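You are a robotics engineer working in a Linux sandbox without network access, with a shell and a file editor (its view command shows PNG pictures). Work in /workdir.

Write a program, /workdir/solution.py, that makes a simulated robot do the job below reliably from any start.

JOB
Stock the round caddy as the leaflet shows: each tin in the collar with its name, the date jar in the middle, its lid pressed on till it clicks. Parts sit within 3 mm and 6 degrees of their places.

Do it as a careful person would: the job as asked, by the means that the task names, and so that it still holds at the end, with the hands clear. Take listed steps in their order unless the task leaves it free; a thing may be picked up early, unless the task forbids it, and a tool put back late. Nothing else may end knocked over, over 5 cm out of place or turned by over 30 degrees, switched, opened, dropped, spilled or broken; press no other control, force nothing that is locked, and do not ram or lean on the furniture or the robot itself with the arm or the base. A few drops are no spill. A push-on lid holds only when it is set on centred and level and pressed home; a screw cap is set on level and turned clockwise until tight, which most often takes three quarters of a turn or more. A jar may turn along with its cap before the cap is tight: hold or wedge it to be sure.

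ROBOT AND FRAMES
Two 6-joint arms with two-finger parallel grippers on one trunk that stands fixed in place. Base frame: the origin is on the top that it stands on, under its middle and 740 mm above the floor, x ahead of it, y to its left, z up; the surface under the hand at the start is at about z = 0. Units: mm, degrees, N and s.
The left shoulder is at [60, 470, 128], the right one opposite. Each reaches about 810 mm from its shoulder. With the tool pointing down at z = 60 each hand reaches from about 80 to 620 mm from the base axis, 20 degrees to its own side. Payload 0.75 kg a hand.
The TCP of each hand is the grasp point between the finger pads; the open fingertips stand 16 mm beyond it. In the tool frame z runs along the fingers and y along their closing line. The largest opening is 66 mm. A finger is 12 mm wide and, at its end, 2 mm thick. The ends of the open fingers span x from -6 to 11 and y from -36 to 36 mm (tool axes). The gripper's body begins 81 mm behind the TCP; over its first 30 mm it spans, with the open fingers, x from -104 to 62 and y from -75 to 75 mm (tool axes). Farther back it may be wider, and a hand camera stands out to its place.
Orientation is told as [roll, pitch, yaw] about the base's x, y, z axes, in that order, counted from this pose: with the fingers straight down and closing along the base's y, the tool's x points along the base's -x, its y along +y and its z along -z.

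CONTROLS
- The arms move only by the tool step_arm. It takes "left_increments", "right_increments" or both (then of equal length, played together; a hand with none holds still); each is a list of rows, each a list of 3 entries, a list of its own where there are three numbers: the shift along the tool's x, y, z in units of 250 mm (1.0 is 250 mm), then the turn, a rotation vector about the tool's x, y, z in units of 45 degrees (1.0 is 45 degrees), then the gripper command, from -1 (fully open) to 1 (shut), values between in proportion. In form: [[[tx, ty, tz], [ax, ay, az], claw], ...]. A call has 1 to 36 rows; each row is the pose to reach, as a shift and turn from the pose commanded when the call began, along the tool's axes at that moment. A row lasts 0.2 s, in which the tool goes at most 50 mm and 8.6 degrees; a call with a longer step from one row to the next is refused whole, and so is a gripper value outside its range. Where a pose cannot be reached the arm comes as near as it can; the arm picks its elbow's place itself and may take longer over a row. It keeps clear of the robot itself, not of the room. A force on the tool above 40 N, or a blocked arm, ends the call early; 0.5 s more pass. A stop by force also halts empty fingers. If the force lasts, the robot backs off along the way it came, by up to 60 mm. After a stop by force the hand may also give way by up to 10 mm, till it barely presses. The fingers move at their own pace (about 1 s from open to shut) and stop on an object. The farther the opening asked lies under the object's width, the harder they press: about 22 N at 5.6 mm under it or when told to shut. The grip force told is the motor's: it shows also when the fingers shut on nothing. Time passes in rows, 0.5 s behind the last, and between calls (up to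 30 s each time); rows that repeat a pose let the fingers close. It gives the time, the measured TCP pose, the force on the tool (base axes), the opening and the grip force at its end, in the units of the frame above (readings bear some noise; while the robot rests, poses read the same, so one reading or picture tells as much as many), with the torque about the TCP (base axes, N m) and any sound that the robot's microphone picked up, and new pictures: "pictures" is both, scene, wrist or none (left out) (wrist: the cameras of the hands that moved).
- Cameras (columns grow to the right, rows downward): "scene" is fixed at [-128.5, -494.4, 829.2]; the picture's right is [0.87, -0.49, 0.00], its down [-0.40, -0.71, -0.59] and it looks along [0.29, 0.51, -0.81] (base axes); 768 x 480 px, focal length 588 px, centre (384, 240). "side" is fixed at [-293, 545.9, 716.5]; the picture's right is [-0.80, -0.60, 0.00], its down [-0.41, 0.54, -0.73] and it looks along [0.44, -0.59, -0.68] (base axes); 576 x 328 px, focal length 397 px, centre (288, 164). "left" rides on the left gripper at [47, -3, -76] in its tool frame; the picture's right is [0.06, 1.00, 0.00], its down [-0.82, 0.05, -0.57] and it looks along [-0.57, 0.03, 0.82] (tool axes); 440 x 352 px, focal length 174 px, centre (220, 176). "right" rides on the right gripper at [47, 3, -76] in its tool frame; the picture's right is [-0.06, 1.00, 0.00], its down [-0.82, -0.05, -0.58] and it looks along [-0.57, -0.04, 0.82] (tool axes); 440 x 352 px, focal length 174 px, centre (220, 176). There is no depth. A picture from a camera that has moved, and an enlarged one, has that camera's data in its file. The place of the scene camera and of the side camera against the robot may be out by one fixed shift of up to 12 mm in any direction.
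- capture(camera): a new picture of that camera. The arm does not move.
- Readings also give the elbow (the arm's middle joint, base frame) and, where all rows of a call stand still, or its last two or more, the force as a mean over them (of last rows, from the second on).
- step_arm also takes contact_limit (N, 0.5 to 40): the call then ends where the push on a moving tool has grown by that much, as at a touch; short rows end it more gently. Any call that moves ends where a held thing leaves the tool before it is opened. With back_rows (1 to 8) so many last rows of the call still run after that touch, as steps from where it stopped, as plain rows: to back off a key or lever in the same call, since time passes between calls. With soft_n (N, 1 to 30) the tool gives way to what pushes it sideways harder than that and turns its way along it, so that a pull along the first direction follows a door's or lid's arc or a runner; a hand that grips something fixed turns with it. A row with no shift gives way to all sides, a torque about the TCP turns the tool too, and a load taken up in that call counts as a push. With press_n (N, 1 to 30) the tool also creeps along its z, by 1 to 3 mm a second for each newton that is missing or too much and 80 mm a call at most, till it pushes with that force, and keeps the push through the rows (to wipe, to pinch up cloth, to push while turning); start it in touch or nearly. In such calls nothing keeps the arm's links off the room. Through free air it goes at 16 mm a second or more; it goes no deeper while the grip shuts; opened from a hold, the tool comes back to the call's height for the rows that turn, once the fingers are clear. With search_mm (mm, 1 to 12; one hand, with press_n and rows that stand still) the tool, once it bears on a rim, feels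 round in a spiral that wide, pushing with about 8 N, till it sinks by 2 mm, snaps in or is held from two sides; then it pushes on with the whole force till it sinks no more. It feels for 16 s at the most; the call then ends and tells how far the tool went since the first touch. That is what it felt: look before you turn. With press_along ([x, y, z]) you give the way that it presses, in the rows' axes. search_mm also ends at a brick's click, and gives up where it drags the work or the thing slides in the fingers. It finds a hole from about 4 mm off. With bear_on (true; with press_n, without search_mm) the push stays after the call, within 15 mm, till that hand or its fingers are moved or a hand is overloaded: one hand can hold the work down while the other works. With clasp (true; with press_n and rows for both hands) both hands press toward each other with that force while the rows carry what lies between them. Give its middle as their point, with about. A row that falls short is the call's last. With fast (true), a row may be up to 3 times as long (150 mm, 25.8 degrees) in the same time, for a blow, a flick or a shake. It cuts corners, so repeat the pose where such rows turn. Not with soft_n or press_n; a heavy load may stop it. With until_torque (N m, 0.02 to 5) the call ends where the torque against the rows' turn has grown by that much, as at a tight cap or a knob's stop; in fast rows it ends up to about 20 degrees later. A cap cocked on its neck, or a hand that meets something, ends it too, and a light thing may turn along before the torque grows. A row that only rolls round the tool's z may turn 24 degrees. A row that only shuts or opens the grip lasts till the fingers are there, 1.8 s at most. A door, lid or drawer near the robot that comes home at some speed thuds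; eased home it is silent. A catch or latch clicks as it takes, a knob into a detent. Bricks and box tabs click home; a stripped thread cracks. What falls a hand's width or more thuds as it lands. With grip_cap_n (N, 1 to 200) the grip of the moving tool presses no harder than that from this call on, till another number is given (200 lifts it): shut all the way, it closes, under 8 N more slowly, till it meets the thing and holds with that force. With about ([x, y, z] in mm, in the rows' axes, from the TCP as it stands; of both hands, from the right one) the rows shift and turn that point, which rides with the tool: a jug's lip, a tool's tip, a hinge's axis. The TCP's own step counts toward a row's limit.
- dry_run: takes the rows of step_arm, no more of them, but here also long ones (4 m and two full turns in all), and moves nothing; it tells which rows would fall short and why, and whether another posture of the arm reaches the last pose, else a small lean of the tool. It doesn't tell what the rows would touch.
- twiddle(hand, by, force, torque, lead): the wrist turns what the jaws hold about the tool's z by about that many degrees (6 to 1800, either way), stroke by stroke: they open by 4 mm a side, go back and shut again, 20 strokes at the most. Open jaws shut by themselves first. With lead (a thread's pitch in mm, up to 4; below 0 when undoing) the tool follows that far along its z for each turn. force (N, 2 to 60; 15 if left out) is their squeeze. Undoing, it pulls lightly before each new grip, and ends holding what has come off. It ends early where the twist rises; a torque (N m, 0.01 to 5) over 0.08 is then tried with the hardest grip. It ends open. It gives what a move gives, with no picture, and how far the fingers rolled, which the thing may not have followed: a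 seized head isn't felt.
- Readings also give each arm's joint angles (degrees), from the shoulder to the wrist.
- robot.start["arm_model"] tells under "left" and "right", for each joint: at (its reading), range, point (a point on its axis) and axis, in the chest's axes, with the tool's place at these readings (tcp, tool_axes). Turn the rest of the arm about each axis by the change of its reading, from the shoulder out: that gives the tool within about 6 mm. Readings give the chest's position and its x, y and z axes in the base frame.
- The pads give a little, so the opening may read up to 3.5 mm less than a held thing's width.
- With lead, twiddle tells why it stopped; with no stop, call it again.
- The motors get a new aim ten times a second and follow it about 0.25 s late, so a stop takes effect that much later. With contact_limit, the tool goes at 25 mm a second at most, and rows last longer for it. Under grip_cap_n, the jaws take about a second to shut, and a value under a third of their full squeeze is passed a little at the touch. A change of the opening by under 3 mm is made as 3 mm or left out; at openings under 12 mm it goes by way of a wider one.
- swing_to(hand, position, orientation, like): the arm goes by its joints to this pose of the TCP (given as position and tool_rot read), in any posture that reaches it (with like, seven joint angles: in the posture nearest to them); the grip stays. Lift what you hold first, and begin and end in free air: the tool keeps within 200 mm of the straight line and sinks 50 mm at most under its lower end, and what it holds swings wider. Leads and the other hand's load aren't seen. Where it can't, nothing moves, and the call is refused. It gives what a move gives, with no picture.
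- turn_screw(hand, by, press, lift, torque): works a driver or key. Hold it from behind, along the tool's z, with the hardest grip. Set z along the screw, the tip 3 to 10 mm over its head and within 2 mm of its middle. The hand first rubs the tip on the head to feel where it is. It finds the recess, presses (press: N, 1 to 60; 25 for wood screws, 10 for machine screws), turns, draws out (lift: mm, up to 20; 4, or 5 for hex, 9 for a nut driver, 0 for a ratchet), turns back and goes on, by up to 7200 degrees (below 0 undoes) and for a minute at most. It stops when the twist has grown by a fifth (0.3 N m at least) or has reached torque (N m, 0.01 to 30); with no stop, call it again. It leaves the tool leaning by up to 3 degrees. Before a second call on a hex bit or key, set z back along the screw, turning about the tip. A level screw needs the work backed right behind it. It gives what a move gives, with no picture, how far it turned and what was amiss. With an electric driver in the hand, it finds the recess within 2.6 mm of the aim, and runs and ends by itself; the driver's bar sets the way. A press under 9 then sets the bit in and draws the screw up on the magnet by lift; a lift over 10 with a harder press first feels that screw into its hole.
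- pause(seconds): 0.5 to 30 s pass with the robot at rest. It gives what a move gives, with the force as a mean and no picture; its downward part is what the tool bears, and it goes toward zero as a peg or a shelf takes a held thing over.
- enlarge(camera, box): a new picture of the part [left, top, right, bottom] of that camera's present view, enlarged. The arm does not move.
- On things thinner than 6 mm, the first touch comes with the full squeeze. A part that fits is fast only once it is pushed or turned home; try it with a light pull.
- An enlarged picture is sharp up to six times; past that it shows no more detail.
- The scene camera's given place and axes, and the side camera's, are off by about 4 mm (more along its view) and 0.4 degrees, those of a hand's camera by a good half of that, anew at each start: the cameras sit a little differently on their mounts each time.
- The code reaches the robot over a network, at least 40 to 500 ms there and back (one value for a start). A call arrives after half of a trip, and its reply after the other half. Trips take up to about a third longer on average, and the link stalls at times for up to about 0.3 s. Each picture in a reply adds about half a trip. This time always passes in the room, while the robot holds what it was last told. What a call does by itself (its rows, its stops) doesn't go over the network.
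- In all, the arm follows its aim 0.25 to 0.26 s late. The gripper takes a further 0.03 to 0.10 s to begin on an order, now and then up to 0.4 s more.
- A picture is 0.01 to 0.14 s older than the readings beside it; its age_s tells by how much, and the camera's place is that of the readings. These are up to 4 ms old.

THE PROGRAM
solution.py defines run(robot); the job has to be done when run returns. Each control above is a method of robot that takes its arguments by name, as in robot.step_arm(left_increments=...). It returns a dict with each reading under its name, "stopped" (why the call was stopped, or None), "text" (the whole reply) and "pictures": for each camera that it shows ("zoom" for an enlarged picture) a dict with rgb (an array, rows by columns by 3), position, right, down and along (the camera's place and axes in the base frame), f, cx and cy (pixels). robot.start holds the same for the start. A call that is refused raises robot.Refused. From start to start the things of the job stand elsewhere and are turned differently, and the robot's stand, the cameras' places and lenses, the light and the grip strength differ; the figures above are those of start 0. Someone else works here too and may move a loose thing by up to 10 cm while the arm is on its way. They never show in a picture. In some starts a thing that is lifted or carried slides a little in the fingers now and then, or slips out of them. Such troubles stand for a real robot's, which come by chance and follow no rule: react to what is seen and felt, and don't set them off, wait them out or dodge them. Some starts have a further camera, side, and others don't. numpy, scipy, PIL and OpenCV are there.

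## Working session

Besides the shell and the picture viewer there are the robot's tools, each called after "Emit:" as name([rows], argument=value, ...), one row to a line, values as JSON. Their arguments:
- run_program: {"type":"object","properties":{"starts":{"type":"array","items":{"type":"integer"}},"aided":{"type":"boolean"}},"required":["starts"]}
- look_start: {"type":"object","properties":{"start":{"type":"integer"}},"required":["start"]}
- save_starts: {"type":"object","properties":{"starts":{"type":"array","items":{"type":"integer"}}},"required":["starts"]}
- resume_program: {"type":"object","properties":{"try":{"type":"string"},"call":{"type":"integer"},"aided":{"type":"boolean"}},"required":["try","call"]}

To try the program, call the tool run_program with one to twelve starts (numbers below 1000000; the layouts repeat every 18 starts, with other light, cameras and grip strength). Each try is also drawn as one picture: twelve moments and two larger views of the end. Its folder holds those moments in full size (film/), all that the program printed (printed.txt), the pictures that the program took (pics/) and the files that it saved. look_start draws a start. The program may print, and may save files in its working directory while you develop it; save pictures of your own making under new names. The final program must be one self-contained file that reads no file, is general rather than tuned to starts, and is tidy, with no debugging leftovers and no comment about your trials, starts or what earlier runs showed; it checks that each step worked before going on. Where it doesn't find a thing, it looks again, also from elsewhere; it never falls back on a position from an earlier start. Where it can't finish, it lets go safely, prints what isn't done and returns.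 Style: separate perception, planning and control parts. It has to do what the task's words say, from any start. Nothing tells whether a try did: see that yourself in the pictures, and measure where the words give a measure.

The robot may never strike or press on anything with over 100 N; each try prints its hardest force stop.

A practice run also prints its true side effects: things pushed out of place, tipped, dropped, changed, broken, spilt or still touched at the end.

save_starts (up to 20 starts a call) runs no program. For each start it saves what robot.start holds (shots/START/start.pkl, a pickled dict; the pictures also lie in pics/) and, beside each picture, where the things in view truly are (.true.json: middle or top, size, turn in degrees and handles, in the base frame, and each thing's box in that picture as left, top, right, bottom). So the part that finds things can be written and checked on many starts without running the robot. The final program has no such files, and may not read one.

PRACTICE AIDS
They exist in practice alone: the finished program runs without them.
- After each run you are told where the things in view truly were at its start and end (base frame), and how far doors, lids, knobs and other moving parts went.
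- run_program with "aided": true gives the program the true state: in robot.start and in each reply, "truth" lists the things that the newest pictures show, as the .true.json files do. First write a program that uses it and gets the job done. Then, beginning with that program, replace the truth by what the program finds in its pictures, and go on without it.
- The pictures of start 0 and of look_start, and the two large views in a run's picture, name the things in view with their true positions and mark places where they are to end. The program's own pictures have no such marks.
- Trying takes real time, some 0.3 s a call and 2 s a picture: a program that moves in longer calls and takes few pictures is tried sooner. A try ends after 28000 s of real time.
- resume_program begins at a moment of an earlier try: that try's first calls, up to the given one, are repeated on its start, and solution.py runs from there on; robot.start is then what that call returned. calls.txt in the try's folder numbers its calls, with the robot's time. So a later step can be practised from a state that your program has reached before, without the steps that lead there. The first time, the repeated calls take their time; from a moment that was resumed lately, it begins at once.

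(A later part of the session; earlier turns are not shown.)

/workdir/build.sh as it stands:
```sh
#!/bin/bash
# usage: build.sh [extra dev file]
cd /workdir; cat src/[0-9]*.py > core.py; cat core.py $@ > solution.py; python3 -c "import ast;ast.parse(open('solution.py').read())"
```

```bash
cd /workdir; cat src/54_job.py; cat dev_log.py dev_drop.py dev_e.py dev_a.py; cat story.sh summ.sh
```

```text
# ======================================================================================
# Control: the job
# ======================================================================================

# Where a part is offered to its seat, one after the other, while it stays standing on the rim.
# x points to the arm's shoulder: a soft arm drifts a little outward as it goes down.
OFFERS = np.vstack([np.zeros(3), 1.5 * around(4), 3.0 * around(8)]) + [0.8, 0, 0]


class Job:
    """Picks each part up and seats it, and looks again after whatever did not work out."""
    TRIES, INSPECTIONS = 14, 3

    def __init__(self, robot):
        self.rig = Rig(robot)
        self.room, self.scout = self.rig.room, Scout(self.rig)
        self.planner = Planner(self.rig.chains, self.room)
        self.lid_clicked = self.upset = False

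    # ---- picking up ----

    def approach(self, name):
        """Brings the open hand before the part, and plans anew if from there it is seen to lie otherwise."""
        for _ in range(3):
            move, noted = self.planner.plan_move(name), self.room.parts[name]
            arm = self.rig.use(move.side)
            arm.set_opening(open_for(SHAPES[name]))
            self.rig.travel(within_reach(arm.chain, backed(move.tool, LOOK_BACK)))
            self.scout.confirm(name, 9)
            if angle_between(noted.axis, self.room.parts[name].axis) < 20 * DEG:
                return move
        raise Trouble(f"it is unclear how the {name} lies")

    def close_in(self, name, move):
        """Centres the open fingers just before the part; gives the pose for the grasp."""
        def grasp():
            return tool_for(move.tool, move.hold, self.room.parts[name])

        arm = self.rig.arm
        for _ in range(3):
            arm.reach(backed(grasp(), NEAR_BACK), within_mm=1.6)
            self.scout.confirm(name, 5)
            if angle_between(grasp().axis, move.tool.axis) > 30 * DEG:
                raise Trouble(f"it is unclear how the {name} lies")
            if norm(arm.pose.to_local(grasp().p)[:2] * [0.5, 1]) < 1.5:
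                break
        return grasp()

    def pick_up(self, name):
        move = self.approach(name)
        grasp, arm = self.close_in(name, move), self.rig.arm
        self.planner.shunned.append(grasp)
        arm.move_straight(grasp, 5, free=False)
        if norm(arm.pose.p - grasp.p) > 7:
            raise Trouble(f"the fingers do not get round the {name}")
        arm.set_opening(0)
        if abs(arm.opening + 1.5 - SHAPES[name].grip_width) > 4:
            raise Trouble(f"the fingers did not shut on the {name}")
        self.planner.shunned.pop()
        hold = squared(arm.pose.inverse() @ self.room.parts.pop(name))
        self.rig.load = Load(name, move, hold, hold)
        self.rig.rise(18, 5)

    # ---- putting down ----

    def carry_to(self, target, height):
        arm, load = self.rig.arm, self.rig.load
        cost, tool = self.planner.best_put(arm.chain, self.room.solids(), load.shape, target, load.hold.inverse())
        if cost >= IMPOSSIBLE:
            raise Trouble(f"there is no way to put the {load.name} down")
        self.rig.travel(tool.shifted(height * UP))

    def line_up(self, offset):
        """Brings the held part upright to this offset from its seat; gives the seat."""
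        arm, load = self.rig.arm, self.rig.load
        for _ in range(7):
            shot = arm.shoot()
            self.scout.check_hold(shot)
            seat = self.room.seat(load.name, self.scout.check_caddy(shot, load.shape.solids(arm.pose @ load.hold)))
            part = arm.pose @ load.hold
            miss = part.p - seat.p - offset
            if norm(miss[:2]) < 0.8 and abs(miss[2]) < 2.5 and part.lean < 1.2 * DEG:
                break
            arm.reach(tool_for(arm.pose, load.hold, seat.shifted(offset)), 4, 0.6)
        return seat

    def lower_onto(self, target):
        """Lowers the held part till it stands; gives how far it stays over the target."""
        arm, hold = self.rig.arm, self.rig.load.hold
        arm.move_straight(tool_for(arm.pose, hold, target.shifted(-2 * UP)), 3, free=False)
        return (arm.pose @ hold).p[2] - target.p[2]

    def let_go(self, target):
        arm, shape = self.rig.arm, self.rig.load.shape
        arm.relax()
        self.rig.note_released(target)
        arm.set_opening(loosened(shape))
        self.rig.rise(42, 7)

    def set_aside(self, rest):
        arm, load = self.rig.arm, self.rig.load
        self.carry_to(rest, 16)
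        arm.reach(tool_for(arm.pose, load.hold, rest.shifted(8 * UP)), 4)
        if self.lower_onto(rest) > 12:
            raise Trouble(f"something is in the way of the {load.name}")
        self.let_go(rest)

    def unload(self):
        """Leaves the load on a bare spot or, if that keeps failing, lowers it onto whatever is under it."""
        arm, load, height = self.rig.arm, self.rig.load, np.inf
        if load.troubles < 5:
            return self.set_aside(self.planner.plan_rest(arm.chain, arm.pose, load.shape, load.hold))
        while arm.pose.p[2] < height - 3:
            height = arm.pose.p[2]
            self.rig.rise(-8, 4, free=False)
        self.let_go(arm.pose @ load.hold)

    def offer(self, offset, depth):
        """Lowers the load at this offset from its seat, and presses if it is the lid; gives whether it went home."""
        arm = self.rig.arm
        seat = self.line_up(offset + (depth + 6) * UP)
        arm.sounds.clear()
        home = self.lower_onto(seat.shifted(offset)) < 6
        if home and self.rig.load.name == LID:
            arm.press()
            home = self.lid_clicked = arm.heard_snap
        if not home:
            arm.relax()
            self.rig.rise(seat.p[2] + depth + 6 - (arm.pose @ self.rig.load.hold).p[2], 4, free=False)
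        return home

    def seat_load(self):
        name, arm = self.rig.load.name, self.rig.arm
        depth = LID_PLUG if name == LID else COLLAR_TOP - PLATE_TOP
        self.carry_to(self.room.seat(name), depth + 16)
        inward = rot_z(arm.q[0] + np.pi)
        if not any(self.offer(inward @ offset, depth) for offset in OFFERS):
            self.rig.load.troubles += 1
            raise Trouble(f"the {name} does not go down into its place")
        self.let_go(self.room.seat(name))
        self.scout.check_seated(name)
        self.room.mark_seated(name)

    # ---- the whole job ----

    @property
    def pending(self):
        return [name for name in LEAFLET_ORDER if name not in self.room.seated]

    def survey(self):
        self.rig.park_both()
        self.scout.get_bearings()

    def advance(self, name):
        """Takes a part one move farther: to its seat, or to a spot from which it can get there."""
        rig, room = self.rig, self.room
        if rig.load and rig.load.troubles > 1:
            self.unload()
        if not rig.load:
            if self.upset or name not in room.parts:
                self.scout.follow_caddy()
                self.scout.search(name)
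            if sits_at(SHAPES[name], room.parts[name], room.seat(name)) and (name != LID or self.lid_clicked):
                return room.mark_seated(name)
            self.pick_up(name)
        self.scout.check_hold(rig.arm.shoot())
        if rig.load.move.final:
            self.seat_load()
        else:
            self.set_aside(rig.load.move.target)

    def withdraw(self):
        if self.rig.load:
            self.unload()
        self.rig.park()

    def persist(self, step, done=lambda: True):
        """Repeats a step till it is done; after a trouble the hand is freed and looks from elsewhere."""
        for _ in range(self.TRIES):
            try:
                if self.upset:
                    self.rig.get_clear()
                    self.scout.change_viewpoints()
                step()
                self.upset = False
                if done():
                    return
            except Trouble as trouble:
                print(f"Looking again: {trouble}.")
                self.upset = True
        raise Trouble("trying again does not help")

    def stock(self, name):
        self.persist(lambda: self.advance(name), lambda: name in self.room.seated)

    def carry_out(self):
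        self.persist(self.survey)
        for _ in range(self.INSPECTIONS):
            if self.pending:
                for name in self.pending:
                    self.stock(name)
                self.persist(self.scout.inspect)


def run(robot):
    job = Job(robot)
    for phase in (job.carry_out, lambda: job.persist(job.withdraw)):
        try:
            phase()
        except Trouble as trouble:
            print(f"Giving up: {trouble}.")
    print(f"Not done: {', '.join(job.pending)} not in place." if job.pending else "The caddy is stocked.")


# ---------------- dev only ----------------
import pickle,sys,time,traceback
np.set_printoptions(precision=1,suppress=True,linewidth=200)
SHOTS=[];EVENTS=[]
def tilt(p):return angle_between(p.axis,UP)/DEG
def _wrap(obj,name,after):
    f=getattr(obj,name) if not isinstance(obj,dict) else obj[name]
    def g(*a,**k):
        r=f(*a,**k);after(r,*a,**k);return r
    if isinstance(obj,dict):obj[name]=g
    else:setattr(obj,name,g)
def _shot(r,arm):
    SHOTS.append(dict(side=r.side,q=r.q,opening=r.opening,picture=r.picture,cal=arm.calibration.state.copy(),truth=arm.reply.get('truth'),clock=arm.reply['clock']))
    x=TRUE.get(str(HELD[0])+' tin') or TRUE.get(HELD[0])
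    print('      shot',len(SHOTS)-1,arm.side,'t=%.0f'%arm.reply['clock'],arm.pose.p,'open %.1f'%arm.opening,'true',x and (x['centre'],x['yaw'],x['tilt']))
_wrap(Arm,'shoot',_shot)
def _ev(kind,name,pose):EVENTS.append((kind,len(SHOTS)-1,name,pose.R,pose.p))
def _hand(r,view,shape,hold,down):
    print('        in hand %.2f'%r.agreement,r.pose.p,np.arcsin(r.pose.axis[:2])/DEG);_ev('hand',shape.height,r.pose)
_wrap(globals(),'find_in_hand',_hand)
def _plan(r,pl,name):
    room=pl.room
    if r:print('  plan',name,r.side,'%.1f'%r.cost,'tilt %.0f'%(np.arctan2(r.hold.inverse().axis[0],-r.hold.inverse().axis[2])/DEG),'final' if r.final else (r.target.p,r.target.axis),'from',room.parts[name].p,'%.0f'%tilt(room.parts[name]))
_wrap(Planner,'plan_move',_plan)
def _parts(r,*a):
    print('        parts',' '.join('%s %s %.0f (%.2f %.1f)'%(n,p.pose.p,tilt(p.pose),p.agreement,p.mismatch(n)) for n,p in r.items()))
    for n,p in r.items():_ev('part',SHAPES[n].height,p.pose)
_wrap(globals(),'name_parts',_parts)
def _learn(r,cal,shot,camera,fit):
    e=fit.pose.minus(cal.caddy());print('        caddy %.2f n=%d'%(fit.support,fit.count),e[3:],e[:3]/DEG,'at',cal.caddy().p[:2],'%.1f'%(cal.caddy().yaw/DEG));_ev('caddy',0,camera.inverse()@fit.pose)
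_wrap(Calibration,'learn',_learn)
TRUE={};HELD=[None]
def _take(r,arm,reply):
    t=reply.get('truth');t=t['things'] if isinstance(t,dict) else t
    for x in t or []:
        o=TRUE.get(x['name']);TRUE[x['name']]=x
        if o and x['name'].replace(' tin','')!=HELD[0] and (norm(np.subtract(o['centre'],x['centre']))>3.5 or abs(o['tilt']-x['tilt'])>4):print('      MOVED',x['name'],o['centre'],o['yaw'],o['tilt'],'->',x['centre'],x['yaw'],x['tilt'])
_wrap(Arm,'take_in',_take)
def _straight(r,arm,goal,step_mm=8,free=True):
    e=arm.pose.minus(goal);print('          straight',goal.p,'err',e[3:],e[:3]/DEG,'F',arm.reply[arm.side+'_force'])
_wrap(Arm,'move_straight',_straight)
def logged(main):
    def run(robot):
        out=sys.stdout;sys.stdout=open('log.txt','w',buffering=1);t0=time.process_time()
        robot=Counted(robot)
        try: main(robot)
        except Exception: traceback.print_exc(file=sys.stdout);print(traceback.format_exc()[-300:],file=out)
        print('cpu',time.process_time()-t0)
        pickle.dump(dict(start=robot.start,shots=SHOTS,events=EVENTS,trace=TRACE),open('shots.pkl','wb'))
    return run
class Counted:
    def __init__(s,robot,n=0):s.__dict__.update(_r=robot,n=n)
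    def __getattr__(s,k):
        v=getattr(s._r,k)
        if not callable(v) or k=='Refused':return v
        def f(*a,**kw):
            s.n+=1;r=v(*a,**kw)
            extra=[l for l in r.get('text','').split('\n') if l and not l.startswith(('left_','right_','chest','clock','truth','left joints','right joints'))]
            if extra and k!='dry_run':print('      TEXT',s.n,[e[:200] for e in extra])
            return r
        return f
def _plain(o):
    if isinstance(o,Pose):return ('Pose',o.R,o.p)
    if isinstance(o,dict):return {k:_plain(v) for k,v in o.items()}
    return o
def _rich(o):
    if isinstance(o,tuple) and len(o)==3 and isinstance(o[0],str):return Pose(o[1],o[2])
    if isinstance(o,dict):return {k:_rich(v) for k,v in o.items()}
    return o
def snapshot(job,tag):
    c=job.rig.calibration;r=job.room
    d=dict(start0=getattr(job,'start0',job.rig.robot.start),cal=(c.state,c.covariance,None),parts=r.parts,seated=r.seated,leaf=next((x.pose for x in r.fixed if isinstance(x,Leaflet)),None),casts=c.casts,spots=job.room.bare_spots,busy=job.rig.arm.side,load=job.rig.load and dict(name=job.rig.load.name,hold=job.rig.load.hold,move=dict(vars(job.rig.load.move))),
      arms={s:dict(terms=a.lag.terms,cov=a.lag.covariance,claw=a.claw,command=a.command,q=a.q,opening=a.opening) for s,a in job.rig.arms.items()})
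    pickle.dump(_plain(d),open(f'snap{job.rig.robot.n}.pkl','wb'));print('== call',job.rig.robot.n,tag)
def restore(robot,folder,n):
    d=_rich(pickle.load(open(f'/workdir/runs/{folder}/snap{n}.pkl','rb')));robot.n=n;now=robot.start
    robot.__dict__['start']=d['start0'];job=Job(robot);c=job.rig.calibration;r=job.room
    c.state,c.covariance=d['cal'][:2];r.parts=d['parts'];r.seated=d['seated'];r.fixed+=[Leaflet(d['leaf'])] if d['leaf'] else [];c.casts=d.get('casts',c.casts);job.room.bare_spots=d['spots'];job.rig.arm=job.rig.arms[d['busy']]
    if d.get('load') and 'tool' in d['load']['move']:job.rig.load=Load(d['load']['name'],Move(**d['load']['move']),d['load']['hold'],d['load']['hold'])
    job.lid_clicked=LID in r.seated
    for s,a in job.rig.arms.items():
        e=d['arms'][s];a.lag.terms=e['terms'];a.lag.covariance=e['cov'];a.claw=e['claw'];a.command=e['command'];a.q=e['q'];a.opening=e['opening']
    return job
_stock=Job.stock
def _stock2(job,name):HELD[0]=name;snapshot(job,name);return _stock(job,name)
Job.stock=_stock2
TRACE=[]
def _trace(r,arm,commands,**k):
    TRACE.append(dict(side=arm.side,cmd=arm.chain.inverse(arm.command),q=arm.q,F=np.array(arm.reply[arm.side+'_force']),T=np.array(arm.reply[arm.side+'_ft_torque']),n=len(commands)))
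_wrap(Arm,'play',_trace)

_init=Job.__init__
def _init2(job,robot):JOB[:]=[job];_init(job,robot)
Job.__init__=_init2;JOB=[]
_clear=Rig.get_clear
def _clear2(rig):snapshot(JOB[0],'recover');return _clear(rig)
Rig.get_clear=_clear2
def _lower(r,job,t):print('   lowered',(job.rig.arm.pose@job.rig.load.hold).p-t.p)
_wrap(Job,'lower_onto',_lower)
_press=Arm.press
def _press2(arm,*a):
    n=len(TRACE);_press(arm,*a);print('   PRESS',arm.sounds,[t['F'].round().tolist() for t in TRACE[n:]])
Arm.press=_press2

def _sees(f,sc,name,shots,seat,least=0):print('   SEAT',name,bool(f),f and ('%.2f %.1f %.1f'%(f.agreement,f.mismatch(name),tilt(f.pose)),f.shape.top(f.pose)-f.shape.top(seat)))
_wrap(Scout,'sight_seated',_sees);LAST=[None]
_wrap(globals(),'sight',lambda r,*a,**k:LAST.__setitem__(0,r))
def _conf(r,sc,name,doubt):
    p=sc.room.parts[name];print('        confirmed',name,p.p,'%.0f'%tilt(p),'%.2f %.1f'%(LAST[0].agreement,LAST[0].mismatch(name)));_ev('part',SHAPES[name].height,p)
_wrap(Scout,'confirm',_conf)
_follow=Arm.follow
def _follow2(arm,path,free=True):
    try:_follow(arm,path,free)
    finally:
        e=path[-1].p-arm.pose.p
        if free and norm(e*[1,1,.6])>5:print('      MISS',e)
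Arm.follow=_follow2
def _route(r,chain,solids,start,goal,body,loaded):
    if loaded:print('      route',len(r),' '.join('%d,%d,%d'%tuple(p.p) for p in r[::3]))
_wrap(globals(),'plan_route',_route)

# dev: drops parts on purpose, to collect pictures of fallen parts
DROP={};RNG=[None]
_travel=Rig.travel
def _travel2(rig,goal):
    load,arm=rig.load,rig.arm
    mode=load and DROP.pop(load.name,None)
    if not mode:return _travel(rig,goal)
    rng=RNG[0]
    body=np.vstack([hand_points(arm.opening),load.hold.to_world(load.shape.skin)])
    path=plan_route(arm.chain,rig.room.solids(),arm.pose,goal,body,True)
    k=int(len(path)*(rng.uniform(0.55,0.85) if 'late' in mode else rng.uniform(0.2,0.65)))
    arm.follow(path[:k]);rest=path[k:k+5]
    if 'tilt' in mode:
        out=unit((arm.pose.p-arm.chain.shoulder)*[1,1,0]);ax=rot_z(rng.uniform(-1.4,1.4))@np.cross(out,UP)
        arm.move_straight(arm.pose.shifted(rng.uniform(25,50)*UP),10)
        arm.move_straight(arm.pose.turned(swing(arm.pose.axis,rot_vec(ax*rng.uniform(45,58)*DEG)@-UP)),10,free=False)
        arm.set_opening(66)
    else:
        arm.claw=-1.0;arm.follow(rest,free=False)
    print('DROPPED',load.name,mode,arm.pose.p)
    arm.move_straight(backed(arm.pose,35).shifted(25*UP),10,free=False);arm.set_opening(0)
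    raise Trouble('dev drop')
Rig.travel=_travel2
def truth_pose(job,name):
    x=TRUE.get(name+' tin') or TRUE[name];c=TRUE['round caddy']
    return np.array(x['centre'])+(job.room.caddy.p-c['centre'])*[1,1,0],x['tilt']
_search=Scout.search
def _search2(sc,name):
    try:_search(sc,name)
    finally:
        m,t=truth_pose(JOB[0],name);p=sc.room.parts.get(name)
        snapshot(JOB[0],'searched')
        print('SEARCHED',name,'shot',len(SHOTS)-1,'true',m,t,'found',p and (SHAPES[name].middle(p)-m,round(tilt(p))))
Scout.search=_search2
def setup(robot,modes,names=LEAFLET_ORDER[2:]):
    RNG[0]=rng=np.random.default_rng(int(abs(robot.start['left_position'][0]*1000+robot.start['right_position'][1]*77)))
    for n in names:DROP[n]=modes[rng.integers(len(modes))]
def main(robot):
    setup(robot,['x'],[]);rng=RNG[0]
    for k in rng.choice(8,3,replace=False):DROP[LEAFLET_ORDER[2+k]]=['tilt','tilt','tilt late'][rng.integers(3)]
    job=Job(robot);Job.TRIES=8;job.persist(job.survey)
    for n in LEAFLET_ORDER:
        try:job.stock(n)
        except Trouble as t:
            print('GAVE UP',n,t)
            try:job.persist(job.withdraw)
            except Trouble as t:print('STUCK',t);break
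    job.persist(job.withdraw);print('END pending',job.pending)
run=logged(main)
_run=run
def main(robot):
    _run(robot);snapshot(JOB[0],'end')
run=logged(main)
# story.sh RUN [name]: what happened after each drop
awk -v only="$2" '/^== call/&&!/recover|searched/{cur=$0;sub(/^== call [0-9]+ /,"",cur);on=0} /DROPPED|Looking again/{on=(only==""||index(cur,only))} on' runs/$1/log.txt | grep -E "DROPPED|Looking again|SEARCHED|  plan|GAVE|STUCK|confirmed|lowered|SEAT|MOVED" | sed 's/Looking again:/!!/; s/  */ /g; s/ did not finish its move//' | cut -c1-${3:-130} | uniq -c | sed 's/^ *1 //'
#!/bin/bash
for d in runs/$1*; do echo "#### $d"; grep -E "Looking again|MOVED|NOT SEEN|MISS|TEXT|Error|Trouble:|^cpu" $d/log.txt | grep -v "heard: snap'\]$" | cut -c1-${2:-170} | uniq -c | head -${3:-14}; done
```

```bash
cd /workdir; ./build.sh && wc -l solution.py && tail -12 solution.py; cp -r src src_v4
```

```text
2074 solution.py
                    self.stock(name)
                self.persist(self.scout.inspect)


def run(robot):
    job = Job(robot)
    for phase in (job.carry_out, lambda: job.persist(job.withdraw)):
        try:
            phase()
        except Trouble as trouble:
            print(f"Giving up: {trouble}.")
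    print(f"Not done: {', '.join(job.pending)} not in place." if job.pending else "The caddy is stocked.")
```

Emit:
run_program(starts=[66,67,68,69,70,71])

```text
start 66: the program ran to its end; ended at 995 s after 394 calls; force stops 0; side effects: none; picture: runs/028_start66/film.png
truly, at the start (base frame, mm): round caddy middle [352.0, 160.0, 16.0], turned -92.0 degrees; walnut tin middle [272.0, -61.0, 33.0], turned 105.0 degrees; sesame tin middle [495.0, 382.0, 29.0], turned 150.0 degrees; coconut tin middle [230.0, 538.0, 23.0], turned -144.0 degrees; cardamom tin middle [264.0, -246.0, 23.0], turned 5.0 degrees; ghee tin middle [252.0, 386.0, 33.0], turned -67.0 degrees; pumpkin seed tin middle [359.0, -54.0, 33.0], turned 138.0 degrees; cashew tin middle [369.0, 476.0, 33.0], turned -37.0 degrees; pistachio tin middle [377.0, 386.0, 33.0], turned 5.0 degrees; date jar middle [477.0, -115.0, 43.0], turned 133.0 degrees; date jar lid middle [362.0, -174.0, 28.0], turned -95.0 degrees; jar board middle [355.0, -115.0, 5.0], turned -90.0 degrees; tin board middle [355.0, 415.0, 5.0], turned -90.0 degrees; leaflet middle [640.0, 167.0, 133.0], turned -91.0 degrees
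truly, at the end (base frame, mm): round caddy middle [352.0, 160.0, 16.0], turned -92.0 degrees; walnut tin middle [277.0, 194.0, 43.0], turned 67.0 degrees; sesame tin middle [275.0, 131.0, 43.0], turned 99.0 degrees; coconut tin middle [318.0, 86.0, 43.0], turned -141.0 degrees; cardamom tin middle [381.0, 82.0, 43.0], turned 43.0 degrees; ghee tin middle [426.0, 127.0, 43.0], turned -96.0 degrees; pumpkin seed tin middle [428.0, 190.0, 43.0], turned 130.0 degrees; cashew tin middle [386.0, 235.0, 43.0], turned -14.0 degrees; pistachio tin middle [323.0, 236.0, 43.0], turned -25.0 degrees; date jar middle [352.0, 159.0, 53.0], turned -143.0 degrees; date jar lid middle [352.0, 159.0, 97.0], turned -35.0 degrees; tin board middle [355.0, 415.0, 5.0], turned -90.0 degrees
Looking again: the right hand's camera does not make out the caddy.
Looking again: the coconut is not where it was.
The caddy is stocked.

start 67: the program ran to its end; ended at 782 s after 321 calls; force stops 0; side effects: none; picture: runs/028_start67/film.png
truly, at the start (base frame, mm): round caddy middle [300.0, 115.0, 16.0], turned -85.0 degrees; walnut tin middle [392.0, -85.0, 33.0], turned 176.0 degrees; sesame tin middle [388.0, 323.0, 33.0], turned -90.0 degrees; coconut tin middle [189.0, 406.0, 33.0], turned -175.0 degrees; cardamom tin middle [171.0, -281.0, 23.0], turned 145.0 degrees; ghee tin middle [314.0, 423.0, 33.0], turned -142.0 degrees; pumpkin seed tin middle [314.0, -88.0, 33.0], turned -125.0 degrees; cashew tin middle [428.0, 398.0, 33.0], turned -124.0 degrees; pistachio tin middle [198.0, 322.0, 33.0], turned -9.0 degrees; date jar middle [433.0, -173.0, 43.0], turned 164.0 degrees; date jar lid middle [334.0, -235.0, 28.0], turned 122.0 degrees;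 tin board middle [305.0, 365.0, 5.0], turned -90.0 degrees; leaflet middle [583.0, 61.0, 133.0], turned -90.0 degrees; jar board middle [317.0, -165.0, 5.0], turned -86.0 degrees
truly, at the end (base frame, mm): round caddy middle [300.0, 115.0, 16.0], turned -85.0 degrees; walnut tin middle [222.0, 141.0, 43.0], turned -162.0 degrees; sesame tin middle [228.0, 77.0, 43.0], turned -66.0 degrees; coconut tin middle [275.0, 38.0, 43.0], turned -168.0 degrees; cardamom tin middle [338.0, 41.0, 43.0], turned 144.0 degrees; ghee tin middle [379.0, 90.0, 43.0], turned 173.0 degrees; pumpkin seed tin middle [374.0, 153.0, 43.0], turned -118.0 degrees; cashew tin middle [325.0, 193.0, 43.0], turned -79.0 degrees; pistachio tin middle [262.0, 188.0, 43.0], turned -16.0 degrees; date jar middle [300.0, 115.0, 53.0], turned -166.0 degrees; date jar lid middle [300.0, 115.0, 97.0], turned 174.0 degrees; tin board middle [305.0, 365.0, 5.0], turned -90.0 degrees; jar board middle [317.0, -165.0, 5.0], turned -86.0 degrees
Looking again: the sesame is not where it was.
The caddy is stocked.

start 68: the program ran to its end; ended at 880 s after 348 calls; force stops 0; side effects: none; picture: runs/028_start68/film.png
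truly, at the start (base frame, mm): round caddy middle [343.0, 160.0, 16.0], turned -84.0 degrees; walnut tin middle [285.0, -60.0, 33.0], turned -91.0 degrees; sesame tin middle [466.0, 374.0, 33.0], turned -108.0 degrees; coconut tin middle [209.0, 407.0, 28.0], turned 122.0 degrees; cardamom tin middle [265.0, -252.0, 23.0], turned -53.0 degrees; ghee tin middle [462.0, 456.0, 33.0], turned -60.0 degrees; pumpkin seed tin middle [479.0, -171.0, 33.0], turned -163.0 degrees; cashew tin middle [343.0, 475.0, 33.0], turned 127.0 degrees; pistachio tin middle [393.0, 378.0, 33.0], turned -8.0 degrees; date jar middle [451.0, -65.0, 43.0], turned -91.0 degrees; date jar lid middle [369.0, -169.0, 28.0], turned -66.0 degrees; jar board middle [368.0, -104.0, 5.0], turned -91.0 degrees; tin board middle [355.0, 415.0, 5.0], turned -90.0 degrees; leaflet middle [633.0, 165.0, 133.0], turned -91.0 degrees
truly, at the end (base frame, mm): round caddy middle [343.0, 160.0, 16.0], turned -84.0 degrees; walnut tin middle [264.0, 183.0, 43.0], turned -129.0 degrees; sesame tin middle [271.0, 122.0, 43.0], turned -108.0 degrees; coconut tin middle [318.0, 82.0, 43.0], turned 27.0 degrees; cardamom tin middle [381.0, 89.0, 43.0], turned -15.0 degrees; ghee tin middle [421.0, 136.0, 43.0], turned -105.0 degrees; pumpkin seed tin middle [415.0, 199.0, 43.0], turned -65.0 degrees; cashew tin middle [366.0, 239.0, 43.0], turned 157.0 degrees; pistachio tin middle [304.0, 232.0, 43.0], turned -38.0 degrees; date jar middle [343.0, 160.0, 53.0], turned -86.0 degrees; date jar lid middle [343.0, 160.0, 97.0], turned -7.0 degrees; tin board middle [355.0, 415.0, 5.0], turned -90.0 degrees
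The caddy is stocked.

start 69: the program ran to its end; ended at 858 s after 351 calls; force stops 0; side effects: none; picture: runs/028_start69/film.png
truly, at the start (base frame, mm): round caddy middle [309.0, -69.0, 16.0], turned -89.0 degrees; walnut tin middle [226.0, -290.0, 33.0], turned -93.0 degrees; sesame tin middle [185.0, 135.0, 33.0], turned -69.0 degrees; coconut tin middle [183.0, 345.0, 23.0], turned 87.0 degrees; cardamom tin middle [151.0, -330.0, 23.0], turned 154.0 degrees; ghee tin middle [391.0, 316.0, 29.0], turned -149.0 degrees; pumpkin seed tin middle [317.0, -304.0, 33.0], turned 102.0 degrees; cashew tin middle [393.0, 211.0, 33.0], turned 139.0 degrees; pistachio tin middle [226.0, 255.0, 33.0], turned -118.0 degrees; date jar middle [409.0, -303.0, 43.0], turned -137.0 degrees; date jar lid middle [295.0, -382.0, 28.0], turned 70.0 degrees; jar board middle [307.0, -336.0, 5.0], turned -93.0 degrees; tin board middle [305.0, 215.0, 5.0], turned -90.0 degrees
truly, at the end (base frame, mm): round caddy middle [309.0, -69.0, 16.0], turned -89.0 degrees; walnut tin middle [232.0, -39.0, 43.0], turned -70.0 degrees; sesame tin middle [234.0, -102.0, 43.0], turned -53.0 degrees; coconut tin middle [279.0, -145.0, 43.0], turned -2.0 degrees; cardamom tin middle [343.0, -143.0, 43.0], turned 177.0 degrees; ghee tin middle [385.0, -99.0, 43.0], turned 139.0 degrees; pumpkin seed tin middle [384.0, -37.0, 43.0], turned 72.0 degrees; cashew tin middle [339.0, 7.0, 43.0], turned 42.0 degrees; pistachio tin middle [276.0, 7.0, 43.0], turned -133.0 degrees; date jar middle [309.0, -68.0, 53.0], turned -99.0 degrees; date jar lid middle [309.0, -68.0, 97.0], turned 108.0 degrees; jar board middle [307.0, -336.0, 5.0], turned -93.0 degrees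; tin board middle [305.0, 215.0, 5.0], turned -90.0 degrees
The caddy is stocked.

start 70: the program ran to its end; ended at 894 s after 356 calls; force stops 0; side effects: none; picture: runs/028_start70/film.png
truly, at the start (base frame, mm): round caddy middle [255.0, 50.0, 16.0], turned -90.0 degrees; walnut tin middle [138.0, -192.0, 33.0], turned -180.0 degrees; sesame tin middle [310.0, 256.0, 33.0], turned -82.0 degrees; coconut tin middle [86.0, 301.0, 23.0], turned -13.0 degrees; cardamom tin middle [147.0, -282.0, 33.0], turned 144.0 degrees; ghee tin middle [217.0, 243.0, 33.0], turned 149.0 degrees; pumpkin seed tin middle [253.0, -172.0, 33.0], turned -86.0 degrees; cashew tin middle [233.0, 351.0, 33.0], turned -30.0 degrees; pistachio tin middle [357.0, 419.0, 30.0], turned -157.0 degrees; date jar middle [321.0, -152.0, 43.0], turned -174.0 degrees; date jar lid middle [292.0, -263.0, 28.0], turned 22.0 degrees; leaflet middle [533.0, 80.0, 133.0], turned -89.0 degrees; jar board middle [256.0, -214.0, 5.0], turned -86.0 degrees; tin board middle [266.0, 321.0, 5.0], turned -90.0 degrees
truly, at the end (base frame, mm): round caddy middle [255.0, 50.0, 16.0], turned -90.0 degrees; walnut tin middle [179.0, 82.0, 43.0], turned 173.0 degrees; sesame tin middle [180.0, 19.0, 43.0], turned -68.0 degrees; coconut tin middle [223.0, -25.0, 43.0], turned -110.0 degrees; cardamom tin middle [286.0, -25.0, 43.0], turned 137.0 degrees; ghee tin middle [330.0, 19.0, 43.0], turned 146.0 degrees; pumpkin seed tin middle [331.0, 81.0, 43.0], turned -10.0 degrees; cashew tin middle [287.0, 126.0, 43.0], turned 30.0 degrees; pistachio tin middle [223.0, 127.0, 43.0], turned 115.0 degrees; date jar middle [256.0, 51.0, 53.0], turned -159.0 degrees; date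 jar lid middle [256.0, 51.0, 97.0], turned 32.0 degrees; tin board middle [266.0, 321.0, 5.0], turned -90.0 degrees; jar board middle [256.0, -214.0, 5.0], turned -86.0 degrees
Looking again: the date jar lid is not where it was.
The caddy is stocked.

start 71: the program ran to its end; ended at 1067 s after 376 calls; force stops 0; side effects: none; picture: runs/028_start71/film.png
truly, at the start (base frame, mm): round caddy middle [316.0, -3.0, 16.0], turned -91.0 degrees; walnut tin middle [160.0, -227.0, 30.0], turned 68.0 degrees; sesame tin middle [188.0, 233.0, 33.0], turned -162.0 degrees; coconut tin middle [220.0, 346.0, 33.0], turned 79.0 degrees; cardamom tin middle [167.0, -322.0, 30.0], turned -110.0 degrees; ghee tin middle [292.0, 234.0, 33.0], turned -70.0 degrees; pumpkin seed tin middle [282.0, -189.0, 33.0], turned -167.0 degrees; cashew tin middle [305.0, 307.0, 33.0], turned -90.0 degrees; pistachio tin middle [395.0, 306.0, 33.0], turned -39.0 degrees; date jar middle [380.0, -220.0, 43.0], turned -86.0 degrees; date jar lid middle [347.0, -306.0, 28.0], turned 94.0 degrees; jar board middle [299.0, -265.0, 5.0], turned -86.0 degrees; tin board middle [305.0, 265.0, 5.0], turned -90.0 degrees; leaflet middle [593.0, 37.0, 133.0], turned -91.0 degrees
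truly, at the end (base frame, mm): round caddy middle [316.0, -3.0, 16.0], turned -91.0 degrees; walnut tin middle [241.0, 28.0, 43.0], turned 33.0 degrees; sesame tin middle [240.0, -33.0, 43.0], turned -125.0 degrees; coconut tin middle [284.0, -79.0, 43.0], turned 49.0 degrees; cardamom tin middle [346.0, -80.0, 43.0], turned -131.0 degrees; ghee tin middle [391.0, -35.0, 43.0], turned -100.0 degrees; pumpkin seed tin middle [392.0, 27.0, 43.0], turned -112.0 degrees; cashew tin middle [348.0, 73.0, 43.0], turned -22.0 degrees; pistachio tin middle [284.0, 72.0, 43.0], turned 167.0 degrees; date jar middle [316.0, -3.0, 53.0], turned -64.0 degrees; date jar lid middle [316.0, -3.0, 97.0], turned 124.0 degrees; jar board middle [299.0, -265.0, 5.0], turned -86.0 degrees; tin board middle [305.0, 265.0, 5.0], turned -90.0 degrees
Looking again: the pistachio does not sit between the fingers.
Looking again: the pistachio does not sit between the fingers.
The caddy is stocked.
```

View /workdir/runs/028_start71/film.png

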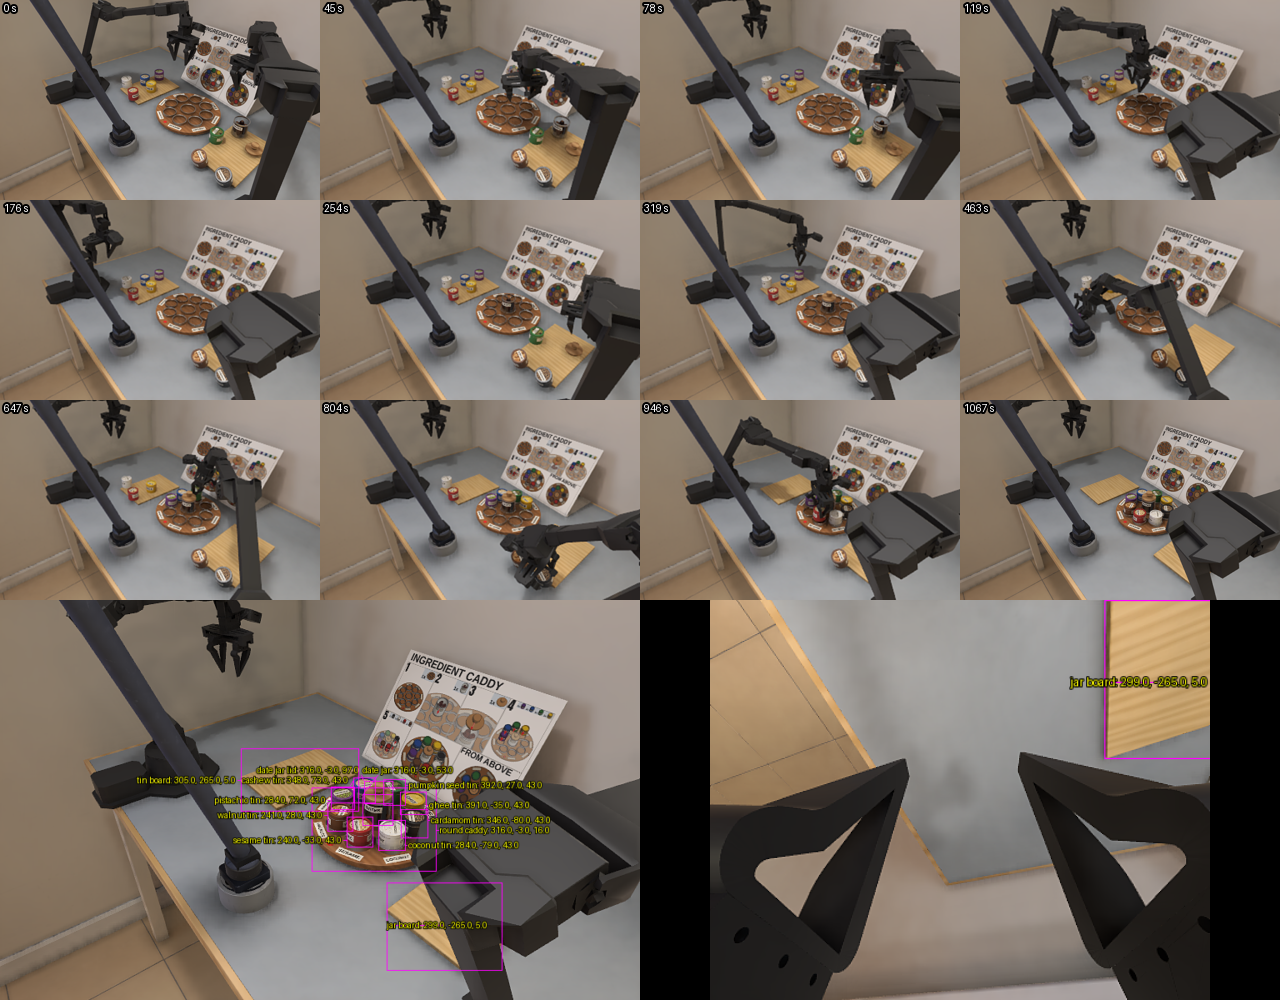

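```bash
cd /workdir; ls runs/028_start71 | head; ls runs/028_start71/pics | head -8; ls runs/028_start71/pics | wc -l; cat runs/028_start71/printed.txt; head -50 runs/028_start66/calls.txt | cut -c1-160
```

```text
calls.txt
film
film.png
pics
printed.txt
solution.py
000_left.json
000_left.png
000_right.json
000_right.png
000_scene.json
000_scene.png
000_side.json
000_side.png
234
Looking again: the pistachio does not sit between the fingers.
Looking again: the pistachio does not sit between the fingers.
The caddy is stocked.
1 0.9 s swing_to
2 6.7 s step_arm
3 7.7 s swing_to
4 15.7 s step_arm
5 17.2 s step_arm
6 25.4 s step_arm
7 27.2 s step_arm
8 28.1 s step_arm
9 33.0 s step_arm
10 33.9 s step_arm
11 40.6 s step_arm
12 41.5 s step_arm
13 46.7 s step_arm
14 47.6 s step_arm
15 51.9 s step_arm
16 52.7 s step_arm
17 56.5 s step_arm
18 57.4 s step_arm
19 62.2 s step_arm
20 63.1 s step_arm
21 69.6 s step_arm
22 70.5 s step_arm
23 75.8 s step_arm
24 76.6 s step_arm
25 80.9 s step_arm
26 81.8 s step_arm
27 85.2 s step_arm
28 86.2 s swing_to
29 87.2 s swing_to
30 89.9 s step_arm
31 90.8 s swing_to
32 98.9 s step_arm
33 100.3 s step_arm
34 108.5 s step_arm
35 110.2 s step_arm
36 111.1 s step_arm
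37 115.9 s step_arm
38 116.8 s step_arm
39 123.0 s step_arm
40 123.9 s step_arm
41 128.9 s step_arm
42 129.8 s step_arm
43 133.7 s step_arm
44 134.6 s step_arm
45 137.8 s step_arm
46 138.7 s step_arm
47 142.5 s step_arm
48 143.3 s step_arm
49 147.7 s step_arm
50 148.7 s step_arm
```

```bash
cd /workdir; ls runs/028_start66/pics | grep png | head -24; python3 - <<'E'
import glob,cv2,numpy as np
fs=sorted(glob.glob('runs/028_start66/pics/*_right.png'))[1:17]
ims=[cv2.imread(f) for f in fs]
for f,i in zip(fs,ims):cv2.putText(i,f[-13:],(5,15),0,0.5,(0,255,255),1)
cv2.imwrite('v/a.png',np.vstack([np.hstack(ims[k:k+4]) for k in range(0,16,4)]))
E
cat offl.py | head -60
```

```text
000_left.png
000_right.png
000_scene.png
000_side.png
011_right.png
014_right.png
017_right.png
020_right.png
023_right.png
025_right.png
028_right.png
032_right.png
035_right.png
038_right.png
051_right.png
054_right.png
057_right.png
059_right.png
062_right.png
065_right.png
067_right.png
070_right.png
072_right.png
075_right.png
# offline job from a snapshot (logging silenced; use say())
import sys,os,pickle,time,glob,builtins,collections
exec(open('/workdir/core.py').read()+open('/workdir/dev_log.py').read())
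say=builtins.print
def print(*a,**k):pass
class Fake:
    Refused=Exception;start=None;n=0
def offline(folder,n):return restore(Fake(),folder,n)
def snaps(folder):return sorted(int(os.path.basename(f)[4:-4]) for f in glob.glob(f'/workdir/runs/{folder}/snap*.pkl'))
def shots_of(folder):return pickle.load(open(f'/workdir/runs/{folder}/shots.pkl','rb'))['shots']
def as_shot(s):return Shot(s['side'],s['q'],s['opening'],s['picture'])
def truth_of(shots):
    T={}
    for s in shots:
        t=s['truth'];t=t['things'] if isinstance(t,dict) else t
        T.update({x['name'].replace(' tin',''):x for x in t or []})
    return T
def sheet(ims,cols,out='v/a.png'):
    h=max(i.shape[0] for i in ims);w=max(i.shape[1] for i in ims)
    M=np.zeros((h*((len(ims)+cols-1)//cols),w*cols,3),np.uint8)
    for k,i in enumerate(ims):M[k//cols*h:k//cols*h+i.shape[0],k%cols*w:k%cols*w+i.shape[1]]=np.clip(i,0,255)
    cv2.imwrite(out,M[...,::-1])
def survey_case(f,n):
    job=offline(f,snaps(f)[0]);S=shots_of(f)[:n];T=truth_of(S);views=job.scout.views(map(as_shot,S))
    off=np.r_[job.room.caddy.p[:2]-T['round caddy']['centre'][:2],0]
    return job,S,views,{k:(np.array(x['centre'])+off,x['tilt'],x) for k,x in T.items()}
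def survey_set():
    L=pickle.load(open('/workdir/set.pkl','rb'));seen={}
    for f,n in L:seen[f[4:]]=(f,n)
    return sorted(seen.values())
_off=offline;_CAST={}
def offline(folder,n):
    job=_off(folder,n)
    if folder not in _CAST:
        c='/workdir/runs/%s/cast.pkl'%folder
        if not os.path.exists(c):
            S=shots_of(folder)[:28];j=_off(folder,snaps(folder)[0])
            pickle.dump({s:colour_cast(j.scout.views([as_shot(x) for x in S if x['side']==s]),j.room.bare_spots) for s in SIDES},open(c,'wb'))
        _CAST[folder]=pickle.load(open(c,'rb'))
    job.rig.calibration.casts=_CAST[folder];return job
def crop(v,sh,p,size=150,half=48,dots=True):
    m=sh.middle(p);ctr=v.project(m);s=half/v.pixel_size(m);h=size/2;M=np.array([[h/s,0,h-ctr[0]*h/s],[0,h/s,h-ctr[1]*h/s]])
    im=cv2.warpAffine(v.rgb,M,(size,size),flags=cv2.INTER_CUBIC)
    if dots:
        for q in v.edge_points(sh,p)[1]@M[:,:2].T+M[:,2]:cv2.circle(im,(int(round(q[0])),int(round(q[1]))),0,(0,255,255),-1)
    return im
def crops(views,sh,p,n=4,text='',**k):
    row=[crop(v,sh,p,**k) for v in best_views(views,sh.middle(p))[:n]];size=k.get('size',150)
    row+=[np.zeros((size,size,3),np.uint8) for _ in range(n-len(row))];cv2.putText(row[0],text,(2,12),0,.42,(255,0,0),1);return row
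```

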